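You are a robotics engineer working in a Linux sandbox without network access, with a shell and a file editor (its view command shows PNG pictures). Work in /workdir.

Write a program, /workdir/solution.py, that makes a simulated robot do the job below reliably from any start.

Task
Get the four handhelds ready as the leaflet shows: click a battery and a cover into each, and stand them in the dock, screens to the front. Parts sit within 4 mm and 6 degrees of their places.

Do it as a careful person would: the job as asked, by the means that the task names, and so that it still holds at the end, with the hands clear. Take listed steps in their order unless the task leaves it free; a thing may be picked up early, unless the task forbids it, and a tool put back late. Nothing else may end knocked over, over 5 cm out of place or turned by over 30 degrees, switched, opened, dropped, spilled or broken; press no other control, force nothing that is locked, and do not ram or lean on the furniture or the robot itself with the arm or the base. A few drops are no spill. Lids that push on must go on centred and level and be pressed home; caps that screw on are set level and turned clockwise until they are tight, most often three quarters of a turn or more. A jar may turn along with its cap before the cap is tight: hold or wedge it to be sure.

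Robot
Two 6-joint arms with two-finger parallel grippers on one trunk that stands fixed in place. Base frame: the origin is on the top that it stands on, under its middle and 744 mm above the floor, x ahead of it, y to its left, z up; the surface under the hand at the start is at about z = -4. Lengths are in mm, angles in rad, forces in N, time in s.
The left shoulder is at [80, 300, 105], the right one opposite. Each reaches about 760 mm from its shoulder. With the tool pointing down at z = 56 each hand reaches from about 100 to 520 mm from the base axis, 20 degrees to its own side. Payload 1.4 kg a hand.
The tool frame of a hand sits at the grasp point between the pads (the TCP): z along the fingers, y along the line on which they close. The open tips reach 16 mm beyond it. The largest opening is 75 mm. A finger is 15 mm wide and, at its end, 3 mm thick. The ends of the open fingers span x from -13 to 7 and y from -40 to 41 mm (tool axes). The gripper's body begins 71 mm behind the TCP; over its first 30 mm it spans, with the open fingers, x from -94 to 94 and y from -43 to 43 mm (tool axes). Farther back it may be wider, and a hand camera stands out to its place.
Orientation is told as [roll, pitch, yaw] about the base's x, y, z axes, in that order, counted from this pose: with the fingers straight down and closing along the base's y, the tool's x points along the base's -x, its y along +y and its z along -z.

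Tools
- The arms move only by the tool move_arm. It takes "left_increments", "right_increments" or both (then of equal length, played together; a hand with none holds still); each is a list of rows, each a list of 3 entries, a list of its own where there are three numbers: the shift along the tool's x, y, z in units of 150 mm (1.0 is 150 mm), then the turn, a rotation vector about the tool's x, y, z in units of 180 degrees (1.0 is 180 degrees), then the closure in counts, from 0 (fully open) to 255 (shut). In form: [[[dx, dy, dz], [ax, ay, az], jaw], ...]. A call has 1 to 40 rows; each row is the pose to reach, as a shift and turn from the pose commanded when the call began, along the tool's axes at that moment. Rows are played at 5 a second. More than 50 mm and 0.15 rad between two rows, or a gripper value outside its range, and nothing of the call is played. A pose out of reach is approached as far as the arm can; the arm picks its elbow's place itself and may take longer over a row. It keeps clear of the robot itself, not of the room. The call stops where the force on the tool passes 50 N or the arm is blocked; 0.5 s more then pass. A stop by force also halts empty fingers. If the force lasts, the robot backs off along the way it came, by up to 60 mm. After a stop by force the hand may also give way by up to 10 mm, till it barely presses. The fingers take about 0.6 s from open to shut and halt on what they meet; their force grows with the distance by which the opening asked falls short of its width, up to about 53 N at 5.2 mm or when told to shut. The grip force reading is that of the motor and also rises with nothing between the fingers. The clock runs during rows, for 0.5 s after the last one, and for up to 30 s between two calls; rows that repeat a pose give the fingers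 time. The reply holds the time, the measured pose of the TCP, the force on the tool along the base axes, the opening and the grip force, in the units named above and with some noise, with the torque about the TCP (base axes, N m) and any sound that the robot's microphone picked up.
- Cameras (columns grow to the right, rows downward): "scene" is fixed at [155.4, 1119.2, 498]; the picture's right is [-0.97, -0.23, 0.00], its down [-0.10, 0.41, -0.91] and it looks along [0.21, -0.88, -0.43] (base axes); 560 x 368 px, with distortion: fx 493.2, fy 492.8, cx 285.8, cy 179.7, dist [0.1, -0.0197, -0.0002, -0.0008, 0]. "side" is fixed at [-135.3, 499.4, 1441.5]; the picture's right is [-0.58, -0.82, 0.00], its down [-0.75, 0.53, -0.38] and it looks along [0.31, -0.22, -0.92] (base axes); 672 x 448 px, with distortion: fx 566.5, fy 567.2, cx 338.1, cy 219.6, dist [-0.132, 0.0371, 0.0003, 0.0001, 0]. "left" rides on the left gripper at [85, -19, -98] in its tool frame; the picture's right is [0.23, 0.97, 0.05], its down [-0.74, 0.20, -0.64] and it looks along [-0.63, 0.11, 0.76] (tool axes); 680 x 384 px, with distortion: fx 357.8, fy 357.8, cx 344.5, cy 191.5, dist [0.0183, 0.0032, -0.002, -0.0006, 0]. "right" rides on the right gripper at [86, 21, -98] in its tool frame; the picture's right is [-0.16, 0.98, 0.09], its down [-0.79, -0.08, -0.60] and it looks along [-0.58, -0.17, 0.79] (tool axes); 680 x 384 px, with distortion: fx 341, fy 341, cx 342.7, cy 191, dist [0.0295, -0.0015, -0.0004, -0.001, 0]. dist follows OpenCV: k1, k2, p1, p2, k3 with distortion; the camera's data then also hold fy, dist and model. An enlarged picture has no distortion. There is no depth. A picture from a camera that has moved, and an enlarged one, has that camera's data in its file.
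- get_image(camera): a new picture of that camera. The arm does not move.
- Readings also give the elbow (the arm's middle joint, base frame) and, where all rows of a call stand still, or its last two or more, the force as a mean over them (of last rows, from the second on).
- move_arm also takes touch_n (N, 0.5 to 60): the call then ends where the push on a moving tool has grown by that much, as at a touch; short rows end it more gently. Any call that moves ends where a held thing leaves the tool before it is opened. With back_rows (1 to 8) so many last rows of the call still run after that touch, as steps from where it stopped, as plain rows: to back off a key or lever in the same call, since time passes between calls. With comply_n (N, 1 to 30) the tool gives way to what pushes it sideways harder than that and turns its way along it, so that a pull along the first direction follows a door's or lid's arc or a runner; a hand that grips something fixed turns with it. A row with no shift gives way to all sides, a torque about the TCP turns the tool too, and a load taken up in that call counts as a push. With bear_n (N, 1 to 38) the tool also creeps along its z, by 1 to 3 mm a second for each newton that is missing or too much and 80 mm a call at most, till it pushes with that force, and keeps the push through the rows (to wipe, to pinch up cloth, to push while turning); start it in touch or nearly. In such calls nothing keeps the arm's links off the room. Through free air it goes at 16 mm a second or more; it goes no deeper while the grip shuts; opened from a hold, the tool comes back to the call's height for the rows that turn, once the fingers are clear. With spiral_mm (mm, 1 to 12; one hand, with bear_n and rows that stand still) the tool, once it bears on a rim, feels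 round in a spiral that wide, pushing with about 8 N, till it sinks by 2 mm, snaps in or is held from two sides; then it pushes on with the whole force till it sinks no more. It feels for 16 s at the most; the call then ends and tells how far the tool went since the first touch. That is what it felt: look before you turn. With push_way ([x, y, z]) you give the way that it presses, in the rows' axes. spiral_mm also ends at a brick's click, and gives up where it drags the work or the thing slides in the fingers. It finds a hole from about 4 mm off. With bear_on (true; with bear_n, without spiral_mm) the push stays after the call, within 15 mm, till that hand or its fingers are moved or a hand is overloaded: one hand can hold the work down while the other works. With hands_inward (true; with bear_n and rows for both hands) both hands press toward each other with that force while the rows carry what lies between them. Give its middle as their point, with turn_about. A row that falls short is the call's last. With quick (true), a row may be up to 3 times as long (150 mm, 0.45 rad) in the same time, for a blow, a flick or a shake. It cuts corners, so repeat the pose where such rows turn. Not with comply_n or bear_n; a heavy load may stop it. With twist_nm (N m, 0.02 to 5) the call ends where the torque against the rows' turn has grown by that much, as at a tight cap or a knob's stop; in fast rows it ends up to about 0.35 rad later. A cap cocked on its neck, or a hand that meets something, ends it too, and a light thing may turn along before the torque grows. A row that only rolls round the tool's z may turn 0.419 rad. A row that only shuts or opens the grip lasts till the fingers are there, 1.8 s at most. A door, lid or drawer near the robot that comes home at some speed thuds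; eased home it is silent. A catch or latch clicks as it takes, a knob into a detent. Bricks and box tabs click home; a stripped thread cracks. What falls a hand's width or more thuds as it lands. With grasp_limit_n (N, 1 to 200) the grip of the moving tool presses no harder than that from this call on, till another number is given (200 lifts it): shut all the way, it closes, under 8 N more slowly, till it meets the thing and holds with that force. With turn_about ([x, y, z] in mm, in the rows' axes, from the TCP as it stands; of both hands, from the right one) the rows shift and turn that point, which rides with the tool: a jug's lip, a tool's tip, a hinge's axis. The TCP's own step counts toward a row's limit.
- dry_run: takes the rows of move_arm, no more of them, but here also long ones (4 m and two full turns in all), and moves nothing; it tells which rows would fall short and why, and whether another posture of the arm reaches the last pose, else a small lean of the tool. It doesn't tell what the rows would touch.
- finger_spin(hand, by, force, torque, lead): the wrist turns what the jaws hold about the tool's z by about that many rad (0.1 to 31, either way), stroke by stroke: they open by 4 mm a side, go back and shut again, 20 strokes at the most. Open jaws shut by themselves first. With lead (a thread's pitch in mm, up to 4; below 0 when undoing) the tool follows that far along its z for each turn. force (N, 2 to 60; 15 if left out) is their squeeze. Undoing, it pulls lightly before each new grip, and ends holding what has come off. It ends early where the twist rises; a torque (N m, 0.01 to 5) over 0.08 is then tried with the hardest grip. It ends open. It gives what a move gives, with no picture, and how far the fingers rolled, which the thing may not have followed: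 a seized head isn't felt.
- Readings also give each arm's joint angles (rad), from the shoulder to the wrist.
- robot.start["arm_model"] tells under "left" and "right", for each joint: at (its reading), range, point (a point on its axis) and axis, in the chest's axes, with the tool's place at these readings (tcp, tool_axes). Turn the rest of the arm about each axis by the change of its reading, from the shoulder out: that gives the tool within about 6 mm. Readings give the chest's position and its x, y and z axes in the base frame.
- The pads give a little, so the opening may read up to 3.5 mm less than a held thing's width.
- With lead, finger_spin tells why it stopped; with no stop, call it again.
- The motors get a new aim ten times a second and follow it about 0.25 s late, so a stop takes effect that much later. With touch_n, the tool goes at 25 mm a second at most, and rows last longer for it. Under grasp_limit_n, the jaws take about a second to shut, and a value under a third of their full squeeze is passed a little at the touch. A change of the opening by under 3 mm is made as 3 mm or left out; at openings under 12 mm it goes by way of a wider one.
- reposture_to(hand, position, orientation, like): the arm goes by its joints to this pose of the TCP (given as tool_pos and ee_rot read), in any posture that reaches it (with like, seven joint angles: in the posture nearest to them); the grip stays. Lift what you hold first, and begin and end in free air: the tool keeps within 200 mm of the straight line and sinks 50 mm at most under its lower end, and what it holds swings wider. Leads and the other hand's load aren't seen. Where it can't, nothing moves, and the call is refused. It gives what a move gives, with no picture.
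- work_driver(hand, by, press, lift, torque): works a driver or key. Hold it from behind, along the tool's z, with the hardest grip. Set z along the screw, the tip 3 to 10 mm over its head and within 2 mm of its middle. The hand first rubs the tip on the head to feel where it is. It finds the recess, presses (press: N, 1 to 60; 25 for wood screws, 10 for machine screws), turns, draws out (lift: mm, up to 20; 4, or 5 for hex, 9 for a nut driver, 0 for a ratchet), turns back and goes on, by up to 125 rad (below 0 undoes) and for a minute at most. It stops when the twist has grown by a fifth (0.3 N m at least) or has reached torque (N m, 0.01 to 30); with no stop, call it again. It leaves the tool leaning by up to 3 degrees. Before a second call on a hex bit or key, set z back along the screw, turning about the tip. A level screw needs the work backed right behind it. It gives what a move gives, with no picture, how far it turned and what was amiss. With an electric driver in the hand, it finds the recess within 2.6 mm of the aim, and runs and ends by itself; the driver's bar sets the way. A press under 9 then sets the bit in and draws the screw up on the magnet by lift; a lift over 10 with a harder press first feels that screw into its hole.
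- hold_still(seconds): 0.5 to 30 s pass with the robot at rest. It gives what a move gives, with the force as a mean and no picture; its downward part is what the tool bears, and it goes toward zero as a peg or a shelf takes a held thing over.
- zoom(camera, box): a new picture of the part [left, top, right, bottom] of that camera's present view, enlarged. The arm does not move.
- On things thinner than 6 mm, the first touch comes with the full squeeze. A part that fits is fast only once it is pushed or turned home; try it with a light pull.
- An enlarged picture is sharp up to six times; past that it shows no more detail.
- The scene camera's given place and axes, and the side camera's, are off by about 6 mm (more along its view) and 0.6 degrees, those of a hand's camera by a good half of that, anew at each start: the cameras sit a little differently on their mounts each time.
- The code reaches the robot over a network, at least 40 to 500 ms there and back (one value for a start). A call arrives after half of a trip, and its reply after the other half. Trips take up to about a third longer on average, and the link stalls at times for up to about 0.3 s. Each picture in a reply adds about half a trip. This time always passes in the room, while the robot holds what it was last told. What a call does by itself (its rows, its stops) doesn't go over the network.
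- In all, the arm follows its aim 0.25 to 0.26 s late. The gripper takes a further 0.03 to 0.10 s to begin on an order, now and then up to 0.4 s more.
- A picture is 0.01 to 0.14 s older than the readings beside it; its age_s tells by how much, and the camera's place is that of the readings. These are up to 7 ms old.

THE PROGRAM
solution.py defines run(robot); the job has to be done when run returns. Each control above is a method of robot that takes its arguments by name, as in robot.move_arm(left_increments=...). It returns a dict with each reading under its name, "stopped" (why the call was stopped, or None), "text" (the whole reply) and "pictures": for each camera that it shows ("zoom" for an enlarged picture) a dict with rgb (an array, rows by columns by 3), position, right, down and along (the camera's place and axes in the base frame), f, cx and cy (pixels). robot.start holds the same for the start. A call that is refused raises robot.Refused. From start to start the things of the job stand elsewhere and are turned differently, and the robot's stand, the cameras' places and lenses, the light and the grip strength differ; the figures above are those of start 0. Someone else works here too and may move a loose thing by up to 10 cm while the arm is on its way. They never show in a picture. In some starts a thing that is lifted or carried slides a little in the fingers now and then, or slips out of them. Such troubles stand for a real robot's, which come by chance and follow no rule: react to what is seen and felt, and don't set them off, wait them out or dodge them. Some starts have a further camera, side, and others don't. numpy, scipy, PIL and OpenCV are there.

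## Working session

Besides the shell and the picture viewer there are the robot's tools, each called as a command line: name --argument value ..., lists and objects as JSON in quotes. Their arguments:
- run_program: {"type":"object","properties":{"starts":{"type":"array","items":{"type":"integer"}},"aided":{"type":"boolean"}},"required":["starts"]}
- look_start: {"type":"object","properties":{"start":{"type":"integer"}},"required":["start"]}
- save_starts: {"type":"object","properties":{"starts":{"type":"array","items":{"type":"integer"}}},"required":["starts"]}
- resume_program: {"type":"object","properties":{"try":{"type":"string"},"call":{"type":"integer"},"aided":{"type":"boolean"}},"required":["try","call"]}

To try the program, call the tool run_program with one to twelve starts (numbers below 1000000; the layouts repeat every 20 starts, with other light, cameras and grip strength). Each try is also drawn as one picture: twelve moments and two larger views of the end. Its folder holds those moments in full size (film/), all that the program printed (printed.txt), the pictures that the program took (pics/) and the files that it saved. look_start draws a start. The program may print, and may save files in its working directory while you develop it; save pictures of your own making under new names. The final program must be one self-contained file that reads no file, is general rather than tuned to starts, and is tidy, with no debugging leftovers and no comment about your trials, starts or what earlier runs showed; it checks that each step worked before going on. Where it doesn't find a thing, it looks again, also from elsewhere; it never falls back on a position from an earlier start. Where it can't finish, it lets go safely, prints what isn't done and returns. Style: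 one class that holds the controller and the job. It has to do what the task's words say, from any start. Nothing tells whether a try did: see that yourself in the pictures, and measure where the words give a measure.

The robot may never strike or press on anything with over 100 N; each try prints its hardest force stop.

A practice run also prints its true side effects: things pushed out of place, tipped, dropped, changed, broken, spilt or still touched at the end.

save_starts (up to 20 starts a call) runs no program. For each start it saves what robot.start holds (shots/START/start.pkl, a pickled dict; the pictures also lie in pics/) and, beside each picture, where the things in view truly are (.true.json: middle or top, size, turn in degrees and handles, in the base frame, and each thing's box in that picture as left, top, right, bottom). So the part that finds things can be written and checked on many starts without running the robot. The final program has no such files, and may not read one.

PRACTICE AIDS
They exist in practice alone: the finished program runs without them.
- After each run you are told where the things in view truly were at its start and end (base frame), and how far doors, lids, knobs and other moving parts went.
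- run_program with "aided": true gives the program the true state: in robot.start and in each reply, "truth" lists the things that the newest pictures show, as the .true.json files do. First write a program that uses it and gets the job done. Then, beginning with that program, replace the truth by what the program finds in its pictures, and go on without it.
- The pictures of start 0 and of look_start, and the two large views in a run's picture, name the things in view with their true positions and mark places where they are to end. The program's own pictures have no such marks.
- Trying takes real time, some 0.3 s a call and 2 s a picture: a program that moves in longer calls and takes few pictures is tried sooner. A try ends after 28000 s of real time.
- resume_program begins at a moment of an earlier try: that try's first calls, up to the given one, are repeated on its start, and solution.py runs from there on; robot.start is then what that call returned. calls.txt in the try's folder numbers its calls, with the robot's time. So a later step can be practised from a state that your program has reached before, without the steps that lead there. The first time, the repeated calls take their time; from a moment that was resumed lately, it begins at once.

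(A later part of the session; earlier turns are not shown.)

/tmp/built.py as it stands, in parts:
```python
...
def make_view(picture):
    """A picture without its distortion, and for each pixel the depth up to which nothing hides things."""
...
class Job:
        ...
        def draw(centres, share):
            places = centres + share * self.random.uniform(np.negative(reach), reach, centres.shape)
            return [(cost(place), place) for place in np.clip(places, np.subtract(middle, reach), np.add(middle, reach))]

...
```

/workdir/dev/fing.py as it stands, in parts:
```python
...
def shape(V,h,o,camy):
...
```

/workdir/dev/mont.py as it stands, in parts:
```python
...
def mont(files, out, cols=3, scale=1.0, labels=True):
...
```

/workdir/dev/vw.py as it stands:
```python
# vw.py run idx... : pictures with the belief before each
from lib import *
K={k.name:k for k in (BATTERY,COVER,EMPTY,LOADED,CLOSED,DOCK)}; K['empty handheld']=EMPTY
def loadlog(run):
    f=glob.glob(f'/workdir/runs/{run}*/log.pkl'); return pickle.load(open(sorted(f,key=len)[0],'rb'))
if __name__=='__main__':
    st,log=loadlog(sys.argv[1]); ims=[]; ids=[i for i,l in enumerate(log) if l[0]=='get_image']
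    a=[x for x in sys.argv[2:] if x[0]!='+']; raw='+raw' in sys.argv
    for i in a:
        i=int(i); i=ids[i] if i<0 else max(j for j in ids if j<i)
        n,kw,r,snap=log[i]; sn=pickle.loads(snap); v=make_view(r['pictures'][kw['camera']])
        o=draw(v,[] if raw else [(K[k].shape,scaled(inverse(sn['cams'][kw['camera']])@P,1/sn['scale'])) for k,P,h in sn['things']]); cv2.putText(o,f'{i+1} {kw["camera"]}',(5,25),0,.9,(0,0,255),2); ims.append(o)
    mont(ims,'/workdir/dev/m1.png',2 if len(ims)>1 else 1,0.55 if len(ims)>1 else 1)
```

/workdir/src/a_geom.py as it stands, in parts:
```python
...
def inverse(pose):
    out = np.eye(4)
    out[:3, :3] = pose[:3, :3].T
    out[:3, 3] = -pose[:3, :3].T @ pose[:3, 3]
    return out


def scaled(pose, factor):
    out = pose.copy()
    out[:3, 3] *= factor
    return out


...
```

run_program --starts '[66,69,70,71,72,73,74,75,76,77,78,79]' --aided true

```text
start 66: the program did not end by itself; ended at 59 s after 54 calls; force stops 0; side effects: none; picture: runs/026_start66/film.png
truly, at the start (base frame, mm): charging dock middle [410.0, 54.0, 29.0], turned -77.0 degrees; handheld middle [213.0, 201.0, 13.0], turned 90.0 degrees; handheld middle [213.0, 116.0, 13.0], turned 90.0 degrees; handheld middle [213.0, 31.0, 13.0], turned 90.0 degrees; handheld middle [213.0, -54.0, 13.0], turned -87.0 degrees; battery middle [199.0, 418.0, 9.0], turned 98.0 degrees; battery cover middle [214.0, -184.0, 8.0], turned -75.0 degrees; battery middle [193.0, 351.0, 9.0], turned -169.0 degrees; battery cover middle [218.0, -258.0, 8.0], turned 101.0 degrees; battery middle [285.0, 417.0, 9.0], turned 3.0 degrees; battery cover middle [315.0, -175.0, 8.0], turned 91.0 degrees; battery middle [288.0, 336.0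, 9.0], turned 107.0 degrees; battery cover middle [322.0, -248.0, 8.0], turned -93.0 degrees; cover tray middle [267.0, -219.0, 3.0], turned -87.0 degrees; folded orange t-shirt middle [544.0, -464.0, 58.0], turned -90.0 degrees; folded orange t-shirt middle [545.0, -469.0, 37.0], turned -88.0 degrees
truly, at the end (base frame, mm): charging dock middle [410.0, 54.0, 29.0], turned -77.0 degrees; handheld middle [213.0, 201.0, 13.0], turned 90.0 degrees; handheld middle [213.0, 116.0, 13.0], turned 90.0 degrees; handheld middle [213.0, 31.0, 13.0], turned 90.0 degrees; handheld middle [213.0, -54.0, 13.0], turned -87.0 degrees; battery middle [199.0, 418.0, 9.0], turned 98.0 degrees; battery cover middle [214.0, -184.0, 8.0], turned -75.0 degrees; battery middle [193.0, 351.0, 9.0], turned -169.0 degrees; battery cover middle [218.0, -258.0, 8.0], turned 101.0 degrees; battery middle [285.0, 417.0, 9.0], turned 3.0 degrees; battery cover middle [315.0, -175.0, 8.0], turned 91.0 degrees; battery middle [288.0, 336.0, 9.0], turned 107.0 degrees; battery cover middle [322.0, -248.0, 8.0], turned -93.0 degrees; cover tray middle [267.0, -219.0, 3.0], turned -87.0 degrees; battery tray middle [245.0, 375.0, 3.0], turned -94.0 degrees; teal t-shirt middle [263.0, -486.0, 38.0], its own corners (two of the hem, then the upper outer ends) [[250.0, -452.0, 4.0], [237.0, -476.0, 4.0], [281.0, -559.0, 3.0], [195.0, -388.0, 3.0]], the middle of its top edge [291.0, -432.0, 5.0], 19% lying open

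start 69: the program ran to its end; ended at 1124 s after 712 calls; force stops 8, the hardest at 53 N; side effects: none; picture: runs/026_start69/film.png
truly, at the start (base frame, mm): charging dock middle [466.0, 44.0, 28.0], turned -88.0 degrees; handheld middle [273.0, 206.0, 12.0], turned 88.0 degrees; handheld middle [291.0, 89.0, 12.0], turned -80.0 degrees; handheld middle [297.0, 11.0, 12.0], turned 91.0 degrees; handheld middle [304.0, -78.0, 12.0], turned 97.0 degrees; battery middle [230.0, 412.0, 8.0], turned 59.0 degrees; battery cover middle [277.0, -225.0, 6.0], turned 80.0 degrees; battery middle [223.0, 341.0, 8.0], turned 91.0 degrees; battery cover middle [269.0, -311.0, 6.0], turned 102.0 degrees; battery middle [314.0, 410.0, 8.0], turned -169.0 degrees; battery cover middle [374.0, -203.0, 6.0], turned 108.0 degrees; battery middle [307.0, 343.0, 8.0], turned 88.0 degrees; battery cover middle [365.0, -302.0, 6.0], turned 89.0 degrees; cover tray middle [324.0, -258.0, 2.0], turned -89.0 degrees; battery tray middle [268.0, 372.0, 2.0], turned -86.0 degrees; teal t-shirt middle [361.0, -518.0, 37.0], its own corners (two of the hem, then the upper outer ends) [[346.0, -485.0, 2.0], [334.0, -509.0, 2.0], [385.0, -589.0, 2.0], [286.0, -425.0, 2.0]], the middle of its top edge [385.0, -462.0, 4.0], 19% lying open
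truly, at the end (base frame, mm): charging dock middle [466.0, 44.0, 28.0], turned -88.0 degrees; handheld middle [271.0, 189.0, 12.0], turned 88.0 degrees; handheld middle [292.0, 87.0, 12.0], turned -80.0 degrees; handheld middle [297.0, 8.0, 12.0], turned 91.0 degrees; handheld middle [305.0, -83.0, 12.0], turned 97.0 degrees; battery middle [297.0, 8.0, 23.0], turned 91.0 degrees; battery cover middle [305.0, -84.0, 30.0], turned 95.0 degrees; battery middle [271.0, 189.0, 23.0], turned 88.0 degrees; battery cover middle [270.0, 190.0, 35.0], turned 88.0 degrees; battery middle [305.0, -83.0, 23.0], turned 96.0 degrees; battery cover middle [297.0, 8.0, 28.0], turned 91.0 degrees; battery middle [292.0, 87.0, 23.0], turned -80.0 degrees; battery cover middle [292.0, 87.0, 28.0], turned 100.0 degrees; battery tray middle [268.0, 372.0, 2.0], turned -86.0 degrees; cover tray middle [324.0, -259.0, 2.0], turned -89.0 degrees; teal t-shirt middle [361.0, -518.0, 37.0], its own corners (two of the hem, then the upper outer ends) [[346.0, -485.0, 2.0], [334.0, -509.0, 2.0], [385.0, -589.0, 2.0], [286.0, -425.0, 2.0]], the middle of its top edge [385.0, -462.0, 4.0], 19% lying open
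Setback INJECT #199 cove[315, -251, 62] lean 0
Setback: a cover didn't click in.
Setback: a cover didn't click in.
Setback: a cover didn't click in.
Setback: a cover didn't click in.
Setback: a cover didn't click in.
Setback: a cover didn't click in.
Setback: a cover didn't click in.
Setback: the last moves have led nowhere.
Setback: a cover didn't click in.
Setback: a cover didn't click in.
Setback: a cover didn't click in.
Setback: a cover didn't click in.
Setback: a cover didn't click in.
Setback: a cover didn't click in.
Setback: a cover is no longer at its place.
Setback: a cover didn't click in.
Setback: a cover didn't click in.
Setback: the last moves have led nowhere.
Setback: a cover didn't click in.
Setback: a cover didn't click in.
Setback: a cover didn't click in.
Not done: 1 of the handhelds lack their cover; 4 of the handhelds aren't in the dock.

start 70: the program ran to its end; ended at 1203 s after 700 calls; force stops 0; side effects: none; picture: runs/026_start70/film.png
truly, at the start (base frame, mm): charging dock middle [471.0, 98.0, 27.0], turned -85.0 degrees; handheld middle [280.0, 226.0, 12.0], turned 95.0 degrees; handheld middle [270.0, 152.0, 12.0], turned 94.0 degrees; handheld middle [286.0, 66.0, 12.0], turned -93.0 degrees; handheld middle [269.0, -37.0, 12.0], turned 90.0 degrees; battery middle [273.0, 466.0, 8.0], turned 130.0 degrees; battery cover middle [243.0, -168.0, 7.0], turned -72.0 degrees; battery middle [253.0, 385.0, 8.0], turned 12.0 degrees; battery cover middle [258.0, -239.0, 7.0], turned -165.0 degrees; battery middle [356.0, 460.0, 8.0], turned -134.0 degrees; battery cover middle [334.0, -169.0, 7.0], turned 126.0 degrees; battery middle [351.0, 379.0, 8.0], turned -47.0 degrees; battery cover middle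 [352.0, -250.0, 7.0], turned -116.0 degrees; cover tray middle [300.0, -206.0, 3.0], turned -86.0 degrees; battery tray middle [306.0, 426.0, 3.0], turned -93.0 degrees; teal t-shirt middle [285.0, -453.0, 38.0], its own corners (two of the hem, then the upper outer ends) [[274.0, -418.0, 3.0], [260.0, -441.0, 3.0], [301.0, -526.0, 3.0], [221.0, -351.0, 3.0]], the middle of its top edge [315.0, -399.0, 5.0], 19% lying open
truly, at the end (base frame, mm): charging dock middle [471.0, 98.0, 27.0], turned -85.0 degrees; handheld middle [486.0, 60.0, 91.0], turned 95.0 degrees; handheld middle [494.0, -18.0, 91.0], turned 95.0 degrees; handheld middle [479.0, 139.0, 91.0], turned 95.0 degrees; handheld middle [472.0, 217.0, 91.0], turned 95.0 degrees; battery middle [504.0, -17.0, 89.0], turned 95.0 degrees; battery cover middle [486.0, 218.0, 88.0], turned -85.0 degrees; battery middle [481.0, 218.0, 89.0], turned 95.0 degrees; battery cover middle [508.0, -17.0, 88.0], turned 95.0 degrees; battery middle [496.0, 61.0, 89.0], turned 95.0 degrees; battery cover middle [501.0, 62.0, 88.0], turned 95.0 degrees; battery middle [489.0, 139.0, 89.0], turned 95.0 degrees; battery cover middle [494.0, 140.0, 88.0], turned -85.0 degrees; teal t-shirt middle [285.0, -453.0, 38.0], its own corners (two of the hem, then the upper outer ends) [[274.0, -418.0, 3.0], [260.0, -441.0, 3.0], [301.0, -526.0, 3.0], [221.0, -351.0, 3.0]], the middle of its top edge [315.0, -399.0, 5.0], 19% lying open; returns basket middle [280.0, -447.0, 19.0], turned -92.0 degrees; battery tray middle [306.0, 426.0, 3.0], turned -93.0 degrees
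Setback INJECT #164 batt[339, 320, 60] lean 0
Setback INJECT #210 cove[304, 13, 65] lean 0
Setback: a cover is no longer at its place.
Setback INJECT #433 coveH[357, -15, 130] lean 49
Setback INJECT #456 coveH[284, 204, 61] lean 5
Setback INJECT #577 coveH[304, -9, 132] lean 70
All four handhelds stand in the dock.

start 71: the program ran to its end; ended at 823 s after 454 calls; force stops 2, the hardest at 50 N; side effects: none; picture: runs/026_start71/film.png
truly, at the start (base frame, mm): charging dock middle [489.0, 5.0, 27.0], turned -90.0 degrees; handheld middle [318.0, 126.0, 11.0], turned -99.0 degrees; handheld middle [327.0, 35.0, 11.0], turned 91.0 degrees; handheld middle [324.0, -33.0, 11.0], turned 92.0 degrees; handheld middle [324.0, -102.0, 11.0], turned 95.0 degrees; battery middle [296.0, 342.0, 8.0], turned 119.0 degrees; battery cover middle [270.0, -239.0, 6.0], turned -25.0 degrees; battery middle [311.0, 269.0, 8.0], turned -169.0 degrees; battery cover middle [253.0, -331.0, 6.0], turned 99.0 degrees; battery middle [379.0, 351.0, 8.0], turned -118.0 degrees; battery cover middle [374.0, -243.0, 6.0], turned 177.0 degrees; battery middle [376.0, 281.0, 8.0], turned 72.0 degrees; battery cover middle [347.0, -338.0, 6.0], turned -138.0 degrees; battery tray middle [342.0, 307.0, 2.0], turned -85.0 degrees; cover tray middle [308.0, -285.0, 2.0], turned -97.0 degrees; leaflet middle [603.0, 434.0, 127.0], turned -88.0 degrees
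truly, at the end (base frame, mm): charging dock middle [489.0, 5.0, 27.0], turned -90.0 degrees; handheld middle [317.0, 129.0, 11.0], turned -99.0 degrees; handheld middle [326.0, 36.0, 11.0], turned 91.0 degrees; handheld middle [323.0, -32.0, 11.0], turned 92.0 degrees; handheld middle [324.0, -97.0, 11.0], turned 96.0 degrees; battery middle [323.0, -32.0, 22.0], turned 93.0 degrees; battery cover middle [270.0, -239.0, 6.0], turned -25.0 degrees; battery middle [317.0, 129.0, 22.0], turned -99.0 degrees; battery cover middle [253.0, -331.0, 6.0], turned 99.0 degrees; battery middle [323.0, -109.0, 29.0], turned -101.0 degrees; battery cover middle [374.0, -243.0, 6.0], turned 177.0 degrees; battery middle [326.0, 36.0, 22.0], turned 91.0 degrees; battery cover middle [347.0, -338.0, 6.0], turned -138.0 degrees; cover tray middle [308.0, -285.0, 2.0], turned -97.0 degrees; battery tray middle [342.0, 307.0, 2.0], turned -85.0 degrees; teal t-shirt middle [300.0, -559.0, 37.0], its own corners (two of the hem, then the upper outer ends) [[289.0, -525.0, 2.0], [274.0, -547.0, 2.0], [315.0, -633.0, 2.0], [236.0, -457.0, 2.0]], the middle of its top edge [330.0, -506.0, 4.0], 19% lying open
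Setback INJECT #152 batt[347, 105, 64] lean 1
Setback: a battery is no longer at its place.
Setback: a battery is no longer at its place.
Setback: a battery can't be found.
Not done: 1 of the handhelds lack their battery; 4 of the handhelds lack their cover; 4 of the handhelds aren'

start 72: the program did not end by itself; ended at 57 s after 54 calls; force stops 0; side effects: none; picture: runs/026_start72/film.png
truly, at the start (base frame, mm): charging dock middle [459.0, 13.0, 26.0], turned -105.0 degrees; handheld middle [242.0, 168.0, 12.0], turned 78.0 degrees; handheld middle [242.0, 72.0, 12.0], turned 70.0 degrees; handheld middle [242.0, -22.0, 12.0], turned -87.0 degrees; handheld middle [241.0, -117.0, 12.0], turned 96.0 degrees; battery middle [249.0, 391.0, 10.0], turned -124.0 degrees; battery cover middle [223.0, -241.0, 7.0], turned -176.0 degrees; battery middle [264.0, 298.0, 7.0], turned -86.0 degrees; battery cover middle [230.0, -315.0, 7.0], turned 83.0 degrees; battery middle [345.0, 375.0, 7.0], turned -96.0 degrees; battery cover middle [325.0, -235.0, 7.0], turned 149.0 degrees; battery middle [324.0, 305.0, 7.0], turned 6.0 degrees; battery cover middle [313.0, -325.0, 7.0], turned 72.0 degrees; battery tray middle [298.0, 336.0, 2.0], turned -97.0 degrees; cover tray middle [270.0, -277.0, 3.0], turned -96.0 degrees; leaflet middle [555.0, 458.0, 131.0], turned -102.0 degrees
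truly, at the end (base frame, mm): charging dock middle [459.0, 13.0, 26.0], turned -105.0 degrees; handheld middle [242.0, 168.0, 12.0], turned 78.0 degrees; handheld middle [242.0, 72.0, 12.0], turned 70.0 degrees; handheld middle [242.0, -22.0, 12.0], turned -87.0 degrees; handheld middle [241.0, -117.0, 12.0], turned 96.0 degrees; battery middle [249.0, 391.0, 10.0], turned -124.0 degrees; battery cover middle [223.0, -241.0, 7.0], turned -176.0 degrees; battery middle [264.0, 298.0, 7.0], turned -86.0 degrees; battery cover middle [230.0, -315.0, 7.0], turned 83.0 degrees; battery middle [345.0, 375.0, 7.0], turned -96.0 degrees; battery cover middle [325.0, -235.0, 7.0], turned 149.0 degrees; battery middle [324.0, 305.0, 7.0], turned 6.0 degrees; battery cover middle [313.0, -325.0, 7.0], turned 72.0 degrees; cover tray middle [270.0, -277.0, 3.0], turned -96.0 degrees; battery tray middle [298.0, 336.0, 2.0], turned -97.0 degrees; teal t-shirt middle [253.0, -533.0, 37.0], its own corners (two of the hem, then the upper outer ends) [[243.0, -498.0, 3.0], [228.0, -520.0, 3.0], [266.0, -607.0, 2.0], [193.0, -429.0, 2.0]], the middle of its top edge [285.0, -481.0, 4.0], 19% lying open

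start 73: the program ran to its end; ended at 587 s after 380 calls; force stops 0; side effects: none; picture: runs/026_start73/film.png
truly, at the start (base frame, mm): charging dock middle [424.0, 186.0, 26.0], turned -82.0 degrees; handheld middle [240.0, 294.0, 10.0], turned 98.0 degrees; handheld middle [252.0, 213.0, 10.0], turned 96.0 degrees; handheld middle [269.0, 133.0, 10.0], turned -82.0 degrees; handheld middle [274.0, 53.0, 10.0], turned 108.0 degrees; battery middle [188.0, 480.0, 6.0], turned -90.0 degrees; battery cover middle [260.0, -95.0, 5.0], turned 1.0 degrees; battery middle [210.0, 406.0, 6.0], turned -118.0 degrees; battery cover middle [276.0, -177.0, 5.0], turned 107.0 degrees; battery middle [256.0, 521.0, 6.0], turned 166.0 degrees; battery cover middle [351.0, -90.0, 5.0], turned -73.0 degrees; battery middle [283.0, 454.0, 6.0], turned -33.0 degrees; battery cover middle [354.0, -175.0, 5.0], turned 180.0 degrees; teal t-shirt middle [335.0, -401.0, 35.0], its own corners (two of the hem, then the upper outer ends) [[319.0, -368.0, 1.0], [308.0, -393.0, 1.0], [361.0, -471.0, 0.0], [256.0, -310.0, 0.0]], the middle of its top edge [357.0, -343.0, 2.0], 19% lying open; returns basket middle [329.0, -396.0, 17.0], turned -83.0 degrees; folded orange t-shirt middle [612.0, -348.0, 55.0], turned -83.0 degrees
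truly, at the end (base frame, mm): charging dock middle [424.0, 186.0, 26.0], turned -82.0 degrees; handheld middle [240.0, 297.0, 10.0], turned 98.0 degrees; handheld middle [251.0, 213.0, 10.0], turned 96.0 degrees; handheld middle [270.0, 133.0, 10.0], turned -82.0 degrees; handheld middle [274.0, 53.0, 10.0], turned 108.0 degrees; battery middle [270.0, 133.0, 21.0], turned -82.0 degrees; battery cover middle [251.0, 213.0, 26.0], turned 96.0 degrees; battery middle [274.0, 53.0, 21.0], turned 108.0 degrees; battery cover middle [274.0, 53.0, 26.0], turned 108.0 degrees; battery middle [240.0, 297.0, 21.0], turned 98.0 degrees; battery cover middle [371.0, 50.0, 13.0], turned 9.0 degrees; battery middle [251.0, 213.0, 21.0], turned 96.0 degrees; battery cover middle [270.0, 133.0, 26.0], turned 98.0 degrees; teal t-shirt middle [335.0, -401.0, 35.0], its own corners (two of the hem, then the upper outer ends) [[319.0, -368.0, 1.0], [308.0, -393.0, 1.0], [361.0, -471.0, 0.0], [256.0, -310.0, 0.0]], the middle of its top edge [357.0, -343.0, 2.0], 19% lying open; battery tray middle [231.0, 466.0, 0.0], turned -67.0 degrees; returns basket middle [329.0, -396.0, 17.0], turned -83.0 degrees
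Setback INJECT #130 batt[227, 316, 67] lean 1
Setback INJECT #269 cove[321, 51, 60] lean 0
Setback: neither hand reaches.
Setback: neither hand reaches.
Setback: neither hand reaches.
Setback: neither hand reaches.
Setback: neither hand reaches.
Setback: neither hand reaches.
Setback: neither hand reaches.
Setback: neither hand reaches.
Setback: neither hand reaches.
Setback: neither hand reaches.
Setback: neither hand reaches.
Setback: the last moves have led nowhere.
Setback: neither hand reaches.
Setback: neither hand reaches.
Setback: neither hand reaches.
Setback: neither hand reaches.
Setback: neither hand reaches.
Setback: neither hand reaches.
Setback: neither hand reaches.
Setback: neither hand reaches.
Not done: 1 of the handhelds lack their cover; 4 of the handhelds aren't in the dock.

start 74: the program ran to its end; ended at 1286 s after 732 calls; force stops 0; side effects: none; picture: runs/026_start74/film.png
truly, at the start (base frame, mm): charging dock middle [451.0, 0.0, 30.0], turned -94.0 degrees; handheld middle [278.0, 131.0, 14.0], turned -103.0 degrees; handheld middle [276.0, 47.0, 14.0], turned 89.0 degrees; handheld middle [270.0, -28.0, 14.0], turned 92.0 degrees; handheld middle [273.0, -122.0, 14.0], turned 89.0 degrees; battery middle [234.0, 352.0, 10.0], turned 102.0 degrees; battery cover middle [261.0, -242.0, 9.0], turned 92.0 degrees; battery middle [271.0, 268.0, 10.0], turned 99.0 degrees; battery cover middle [249.0, -322.0, 9.0], turned -82.0 degrees; battery middle [324.0, 360.0, 10.0], turned 96.0 degrees; battery cover middle [361.0, -257.0, 9.0], turned -115.0 degrees; battery middle [338.0, 294.0, 10.0], turned 103.0 degrees; battery cover middle [339.0, -334.0, 9.0], turned 155.0 degrees; cover tray middle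 [299.0, -290.0, 5.0], turned -100.0 degrees; battery tray middle [292.0, 321.0, 4.0], turned -72.0 degrees; leaflet middle [590.0, 426.0, 136.0], turned -91.0 degrees
truly, at the end (base frame, mm): charging dock middle [451.0, 0.0, 30.0], turned -94.0 degrees; handheld middle [454.0, -127.0, 99.0], turned 86.0 degrees; handheld middle [461.0, -43.0, 99.0], turned 86.0 degrees; handheld middle [466.0, 41.0, 99.0], turned 86.0 degrees; handheld middle [472.0, 126.0, 99.0], turned 86.0 degrees; battery middle [465.0, -127.0, 97.0], turned 86.0 degrees; battery cover middle [488.0, 125.0, 95.0], turned 86.0 degrees; battery middle [477.0, 40.0, 96.0], turned 86.0 degrees; battery cover middle [482.0, 40.0, 95.0], turned -94.0 degrees; battery middle [483.0, 125.0, 96.0], turned 86.0 degrees; battery cover middle [477.0, -44.0, 95.0], turned -94.0 degrees; battery middle [472.0, -44.0, 96.0], turned 86.0 degrees; battery cover middle [471.0, -128.0, 96.0], turned 86.0 degrees; battery tray middle [292.0, 321.0, 4.0], turned -72.0 degrees; cover tray middle [298.0, -291.0, 5.0], turned -100.0 degrees; teal t-shirt middle [277.0, -553.0, 39.0], its own corners (two of the hem, then the upper outer ends) [[266.0, -518.0, 5.0], [252.0, -541.0, 5.0], [293.0, -627.0, 4.0], [213.0, -452.0, 4.0]], the middle of its top edge [308.0, -500.0, 6.0], 19% lying open
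Setback INJECT #111 batt[315, 124, 62] lean 0
Setback: the right hand was held up.
Setback: the right hand was held up.
Setback INJECT #288 cove[356, -155, 60] lean 0
Setback INJECT #414 coveH[335, 2, 77] lean 26
Setback INJECT #565 coveH[392, 35, 134] lean 91
Setback INJECT #620 coveH[460, 59, 169] lean 96
All four handhelds stand in the dock.

start 75: the program ran to its end; ended at 923 s after 598 calls; force stops 0; side effects: none; picture: runs/026_start75/film.png
truly, at the start (base frame, mm): charging dock middle [452.0, 75.0, 28.0], turned -72.0 degrees; handheld middle [231.0, 179.0, 13.0], turned 99.0 degrees; handheld middle [233.0, 106.0, 13.0], turned 90.0 degrees; handheld middle [242.0, -3.0, 13.0], turned 99.0 degrees; handheld middle [244.0, -82.0, 13.0], turned 93.0 degrees; battery middle [213.0, 417.0, 9.0], turned 2.0 degrees; battery cover middle [264.0, -225.0, 8.0], turned 83.0 degrees; battery middle [188.0, 344.0, 9.0], turned 78.0 degrees; battery cover middle [249.0, -313.0, 8.0], turned 75.0 degrees; battery middle [285.0, 410.0, 9.0], turned -110.0 degrees; battery cover middle [346.0, -215.0, 8.0], turned -37.0 degrees; battery middle [276.0, 350.0, 9.0], turned -94.0 degrees; battery cover middle [355.0, -295.0, 8.0], turned -78.0 degrees; cover tray middle [298.0, -260.0, 4.0], turned -90.0 degrees; leaflet middle [459.0, 498.0, 126.0], turned -80.0 degrees; battery tray middle [246.0, 379.0, 4.0], turned -93.0 degrees
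truly, at the end (base frame, mm): charging dock middle [452.0, 75.0, 28.0], turned -72.0 degrees; handheld middle [476.0, 40.0, 94.0], turned 108.0 degrees; handheld middle [601.0, 16.0, 20.0], turned 84.0 degrees; handheld middle [501.0, -36.0, 94.0], turned 108.0 degrees; handheld middle [450.0, 116.0, 94.0], turned 108.0 degrees; battery middle [510.0, -33.0, 92.0], turned 108.0 degrees; battery cover middle [490.0, 45.0, 91.0], turned -72.0 degrees; battery middle [485.0, 43.0, 92.0], turned 108.0 degrees; battery cover middle [601.0, 16.0, 4.0], turned -96.0 degrees; battery middle [460.0, 120.0, 92.0], turned 108.0 degrees; battery cover middle [515.0, -32.0, 91.0], turned -72.0 degrees; battery middle [601.0, 16.0, 9.0], turned 84.0 degrees; battery cover middle [465.0, 121.0, 91.0], turned -72.0 degrees; battery tray middle [246.0, 379.0, 4.0], turned -93.0 degrees; cover tray middle [297.0, -260.0, 4.0], turned -90.0 degrees; teal t-shirt middle [330.0, -503.0, 39.0], its own corners (two of the hem, then the upper outer ends) [[315.0, -470.0, 5.0], [303.0, -495.0, 5.0], [354.0, -574.0, 4.0], [254.0, -410.0, 4.0]], the middle of its top edge [354.0, -447.0, 6.0], 19% lying open

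Setback: the left hand was held up.
Setback: the left arm has no free way.
Setback INJECT #401 coveH[496, -23, 159] lean 93
Setback INJECT #480 coveH[466, 21, 191] lean 75
Setback INJECT #503 coveH[261, -24, 65] lean 10
Setback: neither hand reaches.
Setback: neither hand reaches.
Setback: neither hand reaches.
Setback: neither hand reaches.
Setback: neither hand reaches.
Setback: neither hand reaches.
Setback: neither hand reaches.
Setback: neither hand reaches.
Setback: neither hand reaches.
Setback: neither hand reaches.
Setback: neither hand reaches.
Setback: the last moves have led nowhere.
Setback: neither hand reaches.
Setback: neither hand reaches.
Setback: neither hand reaches.
Setback: neither hand reaches.
Setback: neither hand reaches.
Setback: neither hand reaches.
Setback: neither hand reaches.
Setback: neither hand reaches.
Not done: 1 of the handhelds aren't in the dock.

start 76: the program ran to its end; ended at 685 s after 545 calls; force stops 0; side effects: none; picture: runs/026_start76/film.png
truly, at the start (base frame, mm): charging dock middle [481.0, 128.0, 23.0], turned -87.0 degrees; handheld middle [277.0, 258.0, 8.0], turned -95.0 degrees; handheld middle [274.0, 181.0, 8.0], turned 88.0 degrees; handheld middle [271.0, 103.0, 8.0], turned 88.0 degrees; handheld middle [275.0, 12.0, 8.0], turned 90.0 degrees; battery middle [232.0, 464.0, 4.0], turned -14.0 degrees; battery cover middle [275.0, -152.0, 3.0], turned 16.0 degrees; battery middle [255.0, 386.0, 4.0], turned 49.0 degrees; battery cover middle [295.0, -223.0, 3.0], turned 111.0 degrees; battery middle [317.0, 467.0, 4.0], turned 101.0 degrees; battery cover middle [380.0, -118.0, 3.0], turned -102.0 degrees; battery middle [328.0, 395.0, 4.0], turned 114.0 degrees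; battery cover middle [396.0, -203.0, 3.0], turned 42.0 degrees; teal t-shirt middle [334.0, -450.0, 34.0], its own corners (two of the hem, then the upper outer ends) [[321.0, -417.0, -1.0], [308.0, -441.0, -1.0], [356.0, -522.0, -1.0], [263.0, -354.0, -1.0]], the middle of its top edge [361.0, -395.0, 1.0], 19% lying open; cover tray middle [328.0, -173.0, -1.0], turned -81.0 degrees; returns basket middle [329.0, -445.0, 16.0], turned -88.0 degrees
truly, at the end (base frame, mm): charging dock middle [481.0, 128.0, 23.0], turned -87.0 degrees; handheld middle [499.0, 9.0, 89.0], turned 93.0 degrees; handheld middle [495.0, 89.0, 89.0], turned 93.0 degrees; handheld middle [491.0, 169.0, 89.0], turned 93.0 degrees; handheld middle [486.0, 249.0, 89.0], turned 93.0 degrees; battery middle [510.0, 9.0, 87.0], turned 93.0 degrees; battery cover middle [510.0, 90.0, 86.0], turned 93.0 degrees; battery middle [501.0, 169.0, 87.0], turned 93.0 degrees; battery cover middle [506.0, 170.0, 86.0], turned 93.0 degrees; battery middle [496.0, 250.0, 87.0], turned 93.0 degrees; battery cover middle [501.0, 250.0, 86.0], turned -87.0 degrees; battery middle [505.0, 90.0, 87.0], turned 93.0 degrees; battery cover middle [515.0, 9.0, 86.0], turned -87.0 degrees; battery tray middle [282.0, 432.0, -2.0], turned -79.0 degrees; teal t-shirt middle [334.0, -450.0, 34.0], its own corners (two of the hem, then the upper outer ends) [[321.0, -417.0, -1.0], [308.0, -441.0, -1.0], [356.0, -522.0, -1.0], [263.0, -354.0, -1.0]], the middle of its top edge [361.0, -395.0, 1.0], 19% lying open; returns basket middle [329.0, -445.0, 16.0], turned -88.0 degrees
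Setback INJECT #125 batt[260, 412, 56] lean 1
Setback INJECT #352 coveH[324, -143, 156] lean 51
All four handhelds stand in the dock.

start 77: the program ran to its end; ended at 825 s after 659 calls; force stops 0; side effects: none; picture: runs/026_start77/film.png
truly, at the start (base frame, mm): charging dock middle [455.0, 42.0, 20.0], turned -100.0 degrees; handheld middle [224.0, 172.0, 5.0], turned 95.0 degrees; handheld middle [246.0, 92.0, 5.0], turned -88.0 degrees; handheld middle [256.0, 7.0, 5.0], turned -106.0 degrees; handheld middle [271.0, -95.0, 5.0], turned 94.0 degrees; battery middle [180.0, 358.0, 1.0], turned 5.0 degrees; battery cover middle [266.0, -246.0, 0.0], turned 122.0 degrees; battery middle [209.0, 290.0, 1.0], turned -109.0 degrees; battery cover middle [255.0, -341.0, 0.0], turned 90.0 degrees; battery middle [280.0, 350.0, 1.0], turned -101.0 degrees; battery cover middle [356.0, -241.0, 0.0], turned -78.0 degrees; battery middle [286.0, 287.0, 1.0], turned 102.0 degrees; battery cover middle [363.0, -323.0, 0.0], turned 48.0 degrees; cover tray middle [310.0, -286.0, -4.0], turned -85.0 degrees; battery tray middle [248.0, 319.0, -5.0], turned -86.0 degrees; leaflet middle [511.0, 481.0, 131.0], turned -85.0 degrees
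truly, at the end (base frame, mm): charging dock middle [455.0, 42.0, 20.0], turned -100.0 degrees; handheld middle [459.0, 1.0, 85.0], turned 80.0 degrees; handheld middle [446.0, -78.0, 85.0], turned 80.0 degrees; handheld middle [486.0, 158.0, 85.0], turned 80.0 degrees; handheld middle [473.0, 79.0, 85.0], turned 80.0 degrees; battery middle [456.0, -80.0, 83.0], turned 80.0 degrees; battery cover middle [474.0, -1.0, 82.0], turned -99.0 degrees; battery middle [496.0, 157.0, 83.0], turned 80.0 degrees; battery cover middle [501.0, 156.0, 82.0], turned -100.0 degrees; battery middle [483.0, 78.0, 83.0], turned 80.0 degrees; battery cover middle [488.0, 77.0, 82.0], turned -99.0 degrees; battery middle [469.0, 0.0, 83.0], turned 80.0 degrees; battery cover middle [461.0, -81.0, 82.0], turned -100.0 degrees; battery tray middle [248.0, 319.0, -5.0], turned -87.0 degrees; cover tray middle [310.0, -286.0, -4.0], turned -86.0 degrees; teal t-shirt middle [335.0, -540.0, 31.0], its own corners (two of the hem, then the upper outer ends) [[320.0, -508.0, -4.0], [308.0, -532.0, -4.0], [361.0, -611.0, -4.0], [258.0, -449.0, -4.0]], the middle of its top edge [358.0, -483.0, -2.0], 19% lying open
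Setback INJECT #67 batt[271, 250, 51] lean 0
Setback INJECT #246 cove[320, -21, 73] lean 2
Setback: a cover didn't click in.
Setback INJECT #415 coveH[419, 12, 143] lean 74
Setback: row 1 steps farther than a row can; nothing moved.
Setback: a handheld didn't get to the bottom of its pocket.
Setback: a handheld with cover is no longer at its place.
All four handhelds stand in the dock.

start 78: the program did not end by itself; ended at 60 s after 54 calls; force stops 0; side effects: none; picture: runs/026_start78/film.png
truly, at the start (base frame, mm): charging dock middle [443.0, 184.0, 20.0], turned -76.0 degrees; handheld middle [230.0, 272.0, 5.0], turned 87.0 degrees; handheld middle [246.0, 183.0, 5.0], turned 90.0 degrees; handheld middle [263.0, 86.0, 5.0], turned 112.0 degrees; handheld middle [282.0, 4.0, 5.0], turned 100.0 degrees; battery middle [164.0, 465.0, 1.0], turned -58.0 degrees; battery cover middle [270.0, -125.0, 0.0], turned 176.0 degrees; battery middle [179.0, 390.0, 1.0], turned 83.0 degrees; battery cover middle [273.0, -214.0, 0.0], turned -162.0 degrees; battery middle [246.0, 467.0, 1.0], turned 89.0 degrees; battery cover middle [365.0, -116.0, 0.0], turned 62.0 degrees; battery middle [267.0, 411.0, 1.0], turned 82.0 degrees; battery cover middle [376.0, -191.0, 0.0], turned -78.0 degrees; teal t-shirt middle [344.0, -421.0, 31.0], its own corners (two of the hem, then the upper outer ends) [[328.0, -388.0, -4.0], [317.0, -413.0, -4.0], [370.0, -491.0, -4.0], [265.0, -330.0, -4.0]], the middle of its top edge [366.0, -364.0, -2.0], 19% lying open; returns basket middle [338.0, -416.0, 13.0], turned -83.0 degrees; cover tray middle [317.0, -161.0, -4.0], turned -84.0 degrees
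truly, at the end (base frame, mm): charging dock middle [443.0, 184.0, 20.0], turned -76.0 degrees; handheld middle [230.0, 272.0, 5.0], turned 87.0 degrees; handheld middle [246.0, 183.0, 5.0], turned 90.0 degrees; handheld middle [263.0, 86.0, 5.0], turned 112.0 degrees; handheld middle [282.0, 4.0, 5.0], turned 100.0 degrees; battery middle [164.0, 465.0, 1.0], turned -58.0 degrees; battery cover middle [270.0, -125.0, 0.0], turned 176.0 degrees; battery middle [179.0, 390.0, 1.0], turned 83.0 degrees; battery cover middle [273.0, -214.0, 0.0], turned -162.0 degrees; battery middle [246.0, 467.0, 1.0], turned 89.0 degrees; battery cover middle [365.0, -116.0, 0.0], turned 62.0 degrees; battery middle [267.0, 411.0, 1.0], turned 82.0 degrees; battery cover middle [376.0, -191.0, 0.0], turned -78.0 degrees; handheld tray middle [247.0, 137.0, -5.0], turned -80.0 degrees; battery tray middle [215.0, 438.0, -4.0], turned -87.0 degrees; cover tray middle [317.0, -161.0, -4.0], turned -84.0 degrees

start 79: the program ran to its end; ended at 1116 s after 771 calls; force stops 0; side effects: none; picture: runs/026_start79/film.png
truly, at the start (base frame, mm): charging dock middle [465.0, 7.0, 24.0], turned -91.0 degrees; handheld middle [300.0, 152.0, 9.0], turned 81.0 degrees; handheld middle [272.0, 77.0, 9.0], turned 72.0 degrees; handheld middle [265.0, 0.0, 9.0], turned 84.0 degrees; handheld middle [240.0, -74.0, 9.0], turned 74.0 degrees; battery middle [263.0, 380.0, 5.0], turned 32.0 degrees; battery cover middle [238.0, -226.0, 4.0], turned 83.0 degrees; battery middle [276.0, 293.0, 5.0], turned 22.0 degrees; battery cover middle [227.0, -315.0, 4.0], turned 167.0 degrees; battery middle [330.0, 396.0, 5.0], turned -99.0 degrees; battery cover middle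 [339.0, -263.0, 4.0], turned 98.0 degrees; battery middle [343.0, 322.0, 5.0], turned -120.0 degrees; battery cover middle [336.0, -335.0, 4.0], turned -6.0 degrees; cover tray middle [283.0, -287.0, 0.0], turned -97.0 degrees; battery tray middle [297.0, 341.0, -1.0], turned -78.0 degrees; leaflet middle [568.0, 430.0, 125.0], turned -101.0 degrees
truly, at the end (base frame, mm): charging dock middle [465.0, 7.0, 24.0], turned -91.0 degrees; handheld middle [476.0, -33.0, 89.0], turned 89.0 degrees; handheld middle [477.0, 46.0, 89.0], turned 89.0 degrees; handheld middle [475.0, -113.0, 89.0], turned 89.0 degrees; handheld middle [478.0, 126.0, 89.0], turned 89.0 degrees; battery middle [488.0, 126.0, 87.0], turned 89.0 degrees; battery cover middle [490.0, -114.0, 86.0], turned 89.0 degrees; battery middle [485.0, -114.0, 87.0], turned 88.0 degrees; battery cover middle [492.0, 46.0, 86.0], turned -91.0 degrees; battery middle [486.0, -33.0, 87.0], turned 89.0 degrees; battery cover middle [491.0, -33.0, 86.0], turned -90.0 degrees; battery middle [487.0, 46.0, 87.0], turned 89.0 degrees; battery cover middle [493.0, 126.0, 86.0], turned 89.0 degrees; battery tray middle [297.0, 341.0, -1.0], turned -78.0 degrees; cover tray middle [281.0, -282.0, 0.0], turned -97.0 degrees; teal t-shirt middle [271.0, -545.0, 34.0], its own corners (two of the hem, then the upper outer ends) [[260.0, -511.0, 0.0], [246.0, -534.0, 0.0], [287.0, -619.0, 0.0], [207.0, -444.0, -1.0]], the middle of its top edge [302.0, -492.0, 2.0], 19% lying open
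Setback INJECT #67 batt[288, 106, 57] lean 0
Setback: the right arm has no free way.
Setback INJECT #376 cove[332, -302, 53] lean 0
Setback: a cover didn't click in.
Setback INJECT #594 coveH[302, 119, 63] lean 19
Setback INJECT #609 coveH[354, 46, 117] lean 48
Setback INJECT #624 coveH[357, -35, 111] lean 41
All four handhelds stand in the dock.
```

```bash
cd /workdir; for n in 66 72 78; do ls -la runs/026_start$n | tail -n +4 | cut -c24-; tail -5 runs/026_start$n/printed.txt | cut -c1-300; tail -2 runs/026_start$n/calls.txt | cut -c1-200; done; free -m; nproc; dmesg 2>/dev/null | tail -5
```

```text
nt    1007 Jan  1  1970 calls.txt
nt    4096 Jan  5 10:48 film
nt 1342764 Jan  1  1970 film.png
nt    4096 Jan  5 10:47 pics
nt       0 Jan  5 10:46 printed.txt
nt   95600 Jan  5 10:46 solution.py
53 58.8 s move_arm
54 59.0 s get_image
nt    1007 Jan  1  1970 calls.txt
nt    4096 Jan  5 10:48 film
nt 1400754 Jan  1  1970 film.png
nt    4096 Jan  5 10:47 pics
nt       0 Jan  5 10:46 printed.txt
nt   95600 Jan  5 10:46 solution.py
53 57.1 s move_arm
54 57.2 s get_image
nt    1007 Jan  1  1970 calls.txt
nt    4096 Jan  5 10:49 film
nt 1383832 Jan  1  1970 film.png
nt    4096 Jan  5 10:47 pics
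nt       0 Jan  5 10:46 printed.txt
nt   95600 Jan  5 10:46 solution.py
53 59.9 s move_arm
54 60.1 s get_image
               total        used        free      shared  buff/cache   available
Mem:            3983         372        3228          13         619        3611
Swap:              0           0           0
2
```

```bash
cd /workdir && sed -n '/#199/,$p' runs/026_start69/trace.txt | cut -c1-130 | head -64; grep -o '"tilt": [0-9]*' -r runs/026_start69/*.json 2>/dev/null | head -3
```

```text
Setback INJECT #199 cove[315, -251, 62] lean 0
Setback: a cover slipped out of the fingers.
#201 t335 SEARCH
   #204 discover cove[318, -264, 14] lean 14 score 0.97
#204 t340 PICK R cove[380, -304, 9] g(-90,10,y5)
#212 t356 INSERT cove[382, -304, 55] battH[304, 91, 15]  1
#224 t373 PRESS cove[304, 91, 31] battH[304, 90, 15] 
   #233 l F [ 4.2 -2.4 13.1] z 52.5 op 14.1 heard: snap
#236 t394 PICK R cove[389, -203, 9] g(-90,0,y5)
#248 t414 INSERT cove[388, -203, 55] battH[309, 12, 15]  0
   #251 slid [ 0.1 -1.1  0.8 -1.4 -0.1  0.1]
#260 t429 PRESS cove[309, 12, 32] battH[309, 12, 15] 
   #269 l F [ 3.2 -2.8 11.9] z 53.2 op 14.3 heard: snap
#272 t449 PICK R cove[291, -225, 9] g(0,-10,y0)
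#282 t469 INSERT cove[291, -226, 55] battH[316, -77, 15]  0
   #285 held not seen by right [(0.59, 76), (0.65, 76)]
   #289 slid [-0.8 -0.  -0.  -0.   1.3 -0.1]
   misfit [0.25 2.79 3.99]
#294 t485 PRESS cove[317, -78, 34] battH[317, -78, 15] 
   #301 r F [-0.3  4.3 15.4] z 54.4 op 13.9
   #302 r F [-0.6  4.3 21.8] z 53.2 op 13.9
   #303 r F [-1.9  4.5 27.7] z 51.6 op 13.9
   #304 r F [-2.4  4.1 28.5] z 49.9 op 13.9
   #305 r F [-2.3  5.3 30.4] z 48.3 op 13.9
   #306 r F [-2.   6.7 33.9] z 47.9 op 13.9
   #307 r F [-4.6  3.2 33.8] z 47.7 op 14.1
   #308 r F [-1.8  9.2 41.5] z 47.4 op 14.1
   #309 r F [-2.1  9.4 44.3] z 46.9 op 13.9
   misfit [0.11 2.67 4.01]
Setback: a cover didn't click in.
   misfit [0.11 2.67 4.01]
#312 t509 PRESS cove[318, -80, 34] battH[318, -80, 15] 
   #315 missed cove[318, -264, 15]
   #318 r F [ 1.9  2.4 12.1] z 55.6 op 13.9
   #319 r F [ 2.8  1.7 18.8] z 54.8 op 13.9
   #320 r F [ 3.   0.9 24.7] z 52.8 op 13.9
   #321 r F [ 3.4  1.1 28.3] z 50.9 op 13.9
   #322 r F [ 2.5  1.8 29.3] z 49.2 op 13.9
   #323 r F [ 2.2  2.8 34.7] z 48.7 op 13.9
   #324 r F [ 1.4  0.5 36.5] z 48.3 op 13.9
   #325 r F [ 2.9  1.7 39.1] z 48.1 op 13.9
   #326 r F [ 4.6  2.2 46.8] z 47.5 op 13.9
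#329 t536 SEARCH
   #335 discover cove[399, -132, 15] lean 13 score 0.93
#335 t550 PICK R cove[399, -132, 15] g(-90,10,y5)
#345 t568 LAY_DOWN cove[399, -133, 60] [166, 0, 6, 180]
   #348 slid [ 0.   0.2  1.6  0.3 -0.  -0.3]
#353 t580 PICK L cove[166, 0, 4] g(90,0,y-5)
#363 t600 INSERT cove[166, -1, 52] battH[287, 207, 14]  1
#375 t617 PRESS cove[287, 207, 38] battH[287, 207, 14] 
   #384 l F [ 0.  -2.1 16.3] z 51.1 op 14.3
   #385 l F [-1.1 -3.1 23.9] z 49.5 op 14.3
   #386 l F [ 0.3 -4.6 27.4] z 47.0 op 14.3
   #387 l F [ 0.6 -6.5 33.4] z 46.5 op 14.3
   #388 l F [-0.2 -7.  36.6] z 46.5 op 14.3
   #389 l F [-2.4 -6.2 42.6] z 46.0 op 14.3
Setback: a cover didn't click in.
#392 t642 PRESS cove[287, 208, 37] battH[287, 208, 14] 
   #399 l F [ 0.2  1.6 10. ] z 51.4 op 13.9
   #400 l F [ 0.2  2.5 20.1] z 50.6 op 13.8
   #401 l F [ 0.9  5.1 24. ] z 47.2 op 13.8
   #402 l F [ 0.5  6.  29.3] z 46.1 op 13.8
   #403 l F [ 1.6  6.2 38.6] z 45.4 op 13.8
   #404 l F [-0.7  6.3 38.8] z 45.4 op 13.8
```

```bash
cd /workdir/dev && export OMP_NUM_THREADS=1 OPENBLAS_NUM_THREADS=1; cat crop.py; grep -A12 -B14 "didn't click" ../runs/026_start7[79]/trace.txt | grep -v " F \[.*op 1[0-9.]*$" | cut -c19-140
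```

```text
# crop.py run x0 y0 x1 y1 k idx... : raw enlarged crops
from vw import *
st,log=loadlog(sys.argv[1]); x0,y0,x1,y1,k=map(int,sys.argv[2:7]); ims=[]
for i in sys.argv[7:]:
    n,kw,r,snap=log[int(i)-1]; v=make_view(r['pictures'][kw.get('camera') if n=='get_image' else 'zoom'])
    o=cv2.resize(np.clip(v.colour[...,:3],0,255).astype(np.uint8)[y0:y1,x0:x1,::-1],None,fx=k,fy=k,interpolation=cv2.INTER_CUBIC); ims.append((255*(o/255.)**.75).astype(np.uint8))
mont(ims,'/workdir/dev/m1.png',2 if len(ims)>1 else 1,1)
7/trace.txt-#274 t333 PRESS cove[278, -86, 21] battH[277, -86, 5] 
7/trace.txt-   #280 r F [0.1 0.5 9.3] z 42.1 op 14.4 heard: snap
7/trace.txt-#283 t341 PICK R cove[274, -237, 0] g(-90,-10,y5)
7/trace.txt-#292 t350 INSERT cove[274, -238, 46] battH[227, 181, 5]  1
7/trace.txt-   #295 slid [ 0.1 -1.1  2.3 -4.2  0.   0.1]
7/trace.txt-   #297 slid [-0.   4.3  0.  -0.4  0.   0. ]
7/trace.txt-   misfit [ 6.32 10.69  0.73]
7/trace.txt-   misfit [2.01 4.35 3.37]
7/trace.txt-#305 t364 PRESS cove[224, 182, 25] battH[227, 182, 5] 
7/trace.txt-   misfit [3.27 2.87 5.28]
7/trace.txt:Setback: a cover didn't click in.
7/trace.txt-   misfit [3.27 2.87 5.28]
7/trace.txt-#319 t382 PICK R cove[318, -35, 12] g(0,10,y0)
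7/trace.txt-#330 t397 INSERT cove[318, -34, 57] battH[251, 102, 5]  1
7/trace.txt-   #333 slid [ 0.6 -0.1 -1.6  0.6 -2.4 -0. ]
7/trace.txt-   misfit [ 2.06 11.14  0.31]
7/trace.txt-   misfit [3.83 3.29 6.49]
7/trace.txt-#344 t408 PRESS cove[250, 101, 21] battH[250, 101, 5] 
7/trace.txt-   #352 l F [ 0.7 -2.5 12.5] z 42.1 op 14.1 heard: snap
7/trace.txt-   misfit [3.83 3.29 6.49]
7/trace.txt-#355 t424 PICK L cove[222, 181, 24] g(90,0,y-5)
7/trace.txt-#366 t436 INSERT cove[223, 181, 71] battH[226, 181, 5]  1
7/trace.txt-#378 t446 PRESS cove[226, 182, 22] battH[227, 182, 5] 

9/trace.txt-   #408 r F [ 2.4  3.1 21.2] z 44.7 op 14.3 heard: snap
9/trace.txt-#411 t630 PICK R cove[231, -314, 4] g(-90,0,y5)
9/trace.txt-#420 t641 INSERT cove[232, -315, 50] battH[274, 78, 11]  1
9/trace.txt-#431 t652 PRESS cove[274, 77, 27] battH[274, 78, 10] 
9/trace.txt-   #441 l F [-1.2 -2.3 23.3] z 43.4 op 13.9 heard: snap
9/trace.txt-#444 t672 PICK R cove[241, -225, 4] g(-90,0,y5)
9/trace.txt-#455 t686 INSERT cove[239, -226, 51] battH[267, 2, 10]  0
9/trace.txt-#467 t696 PRESS cove[267, 2, 26] battH[267, 2, 10] 
9/trace.txt-   #476 r F [ 2.7 -1.7 24.2] z 42.9 op 14.6 heard: snap
9/trace.txt-   misfit [2.   4.11 3.22]
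9/trace.txt:Setback: a cover didn't click in.
9/trace.txt-   misfit [2.   4.11 3.22]
9/trace.txt-#479 t707 PRESS cove[265, 2, 29] battH[267, 2, 10] 
```

```bash
cd /workdir/dev && export OMP_NUM_THREADS=1 OPENBLAS_NUM_THREADS=1; cat > va.py <<'E'
# va.py run idx... : crops with the belief AFTER each picture (+raw for none)
from vw import *
st,log=loadlog(sys.argv[1]); ids=[i for i,l in enumerate(log) if l[0]=='get_image']; ims=[]
box=[int(x) for x in next((a[2:].split(',') for a in sys.argv if a.startswith('+b')),(130,0,530,280))]
for i in [int(a) for a in sys.argv[2:] if a[0]!='+']:
    i=max(j for j in ids if j<i); n,kw,r,snap=log[i]; sn=pickle.loads(snap); nx=pickle.loads(log[ids[min(ids.index(i)+1,len(ids)-1)]][3]); v=make_view(r['pictures'][kw['camera']]); cam=sn['cams'][kw['camera']]
    it=[(K[k].shape,scaled(inverse(cam)@(sn['tools'][h]@inverse(nx['tools'][h])@P if h else P),1/sn['scale'])) for k,P,h in nx['things'] if '+all' in sys.argv or k in('cover','battery')]
    v.free[:]=2000; o=draw(v,[] if '+raw' in sys.argv else it)[2*box[1]:2*box[3],2*box[0]:2*box[2]].copy(); cv2.putText(o,f'{i+1} {kw["camera"]}',(5,25),0,.9,(0,0,255),2); ims.append(o)
mont(ims,'/workdir/dev/m1.png',min(3,len(ims)),min(1,1700/min(3,len(ims))/ims[0].shape[1]))
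E
python va.py 026_start69 285 289 292 294 312 329
```

```text
(no output)
```

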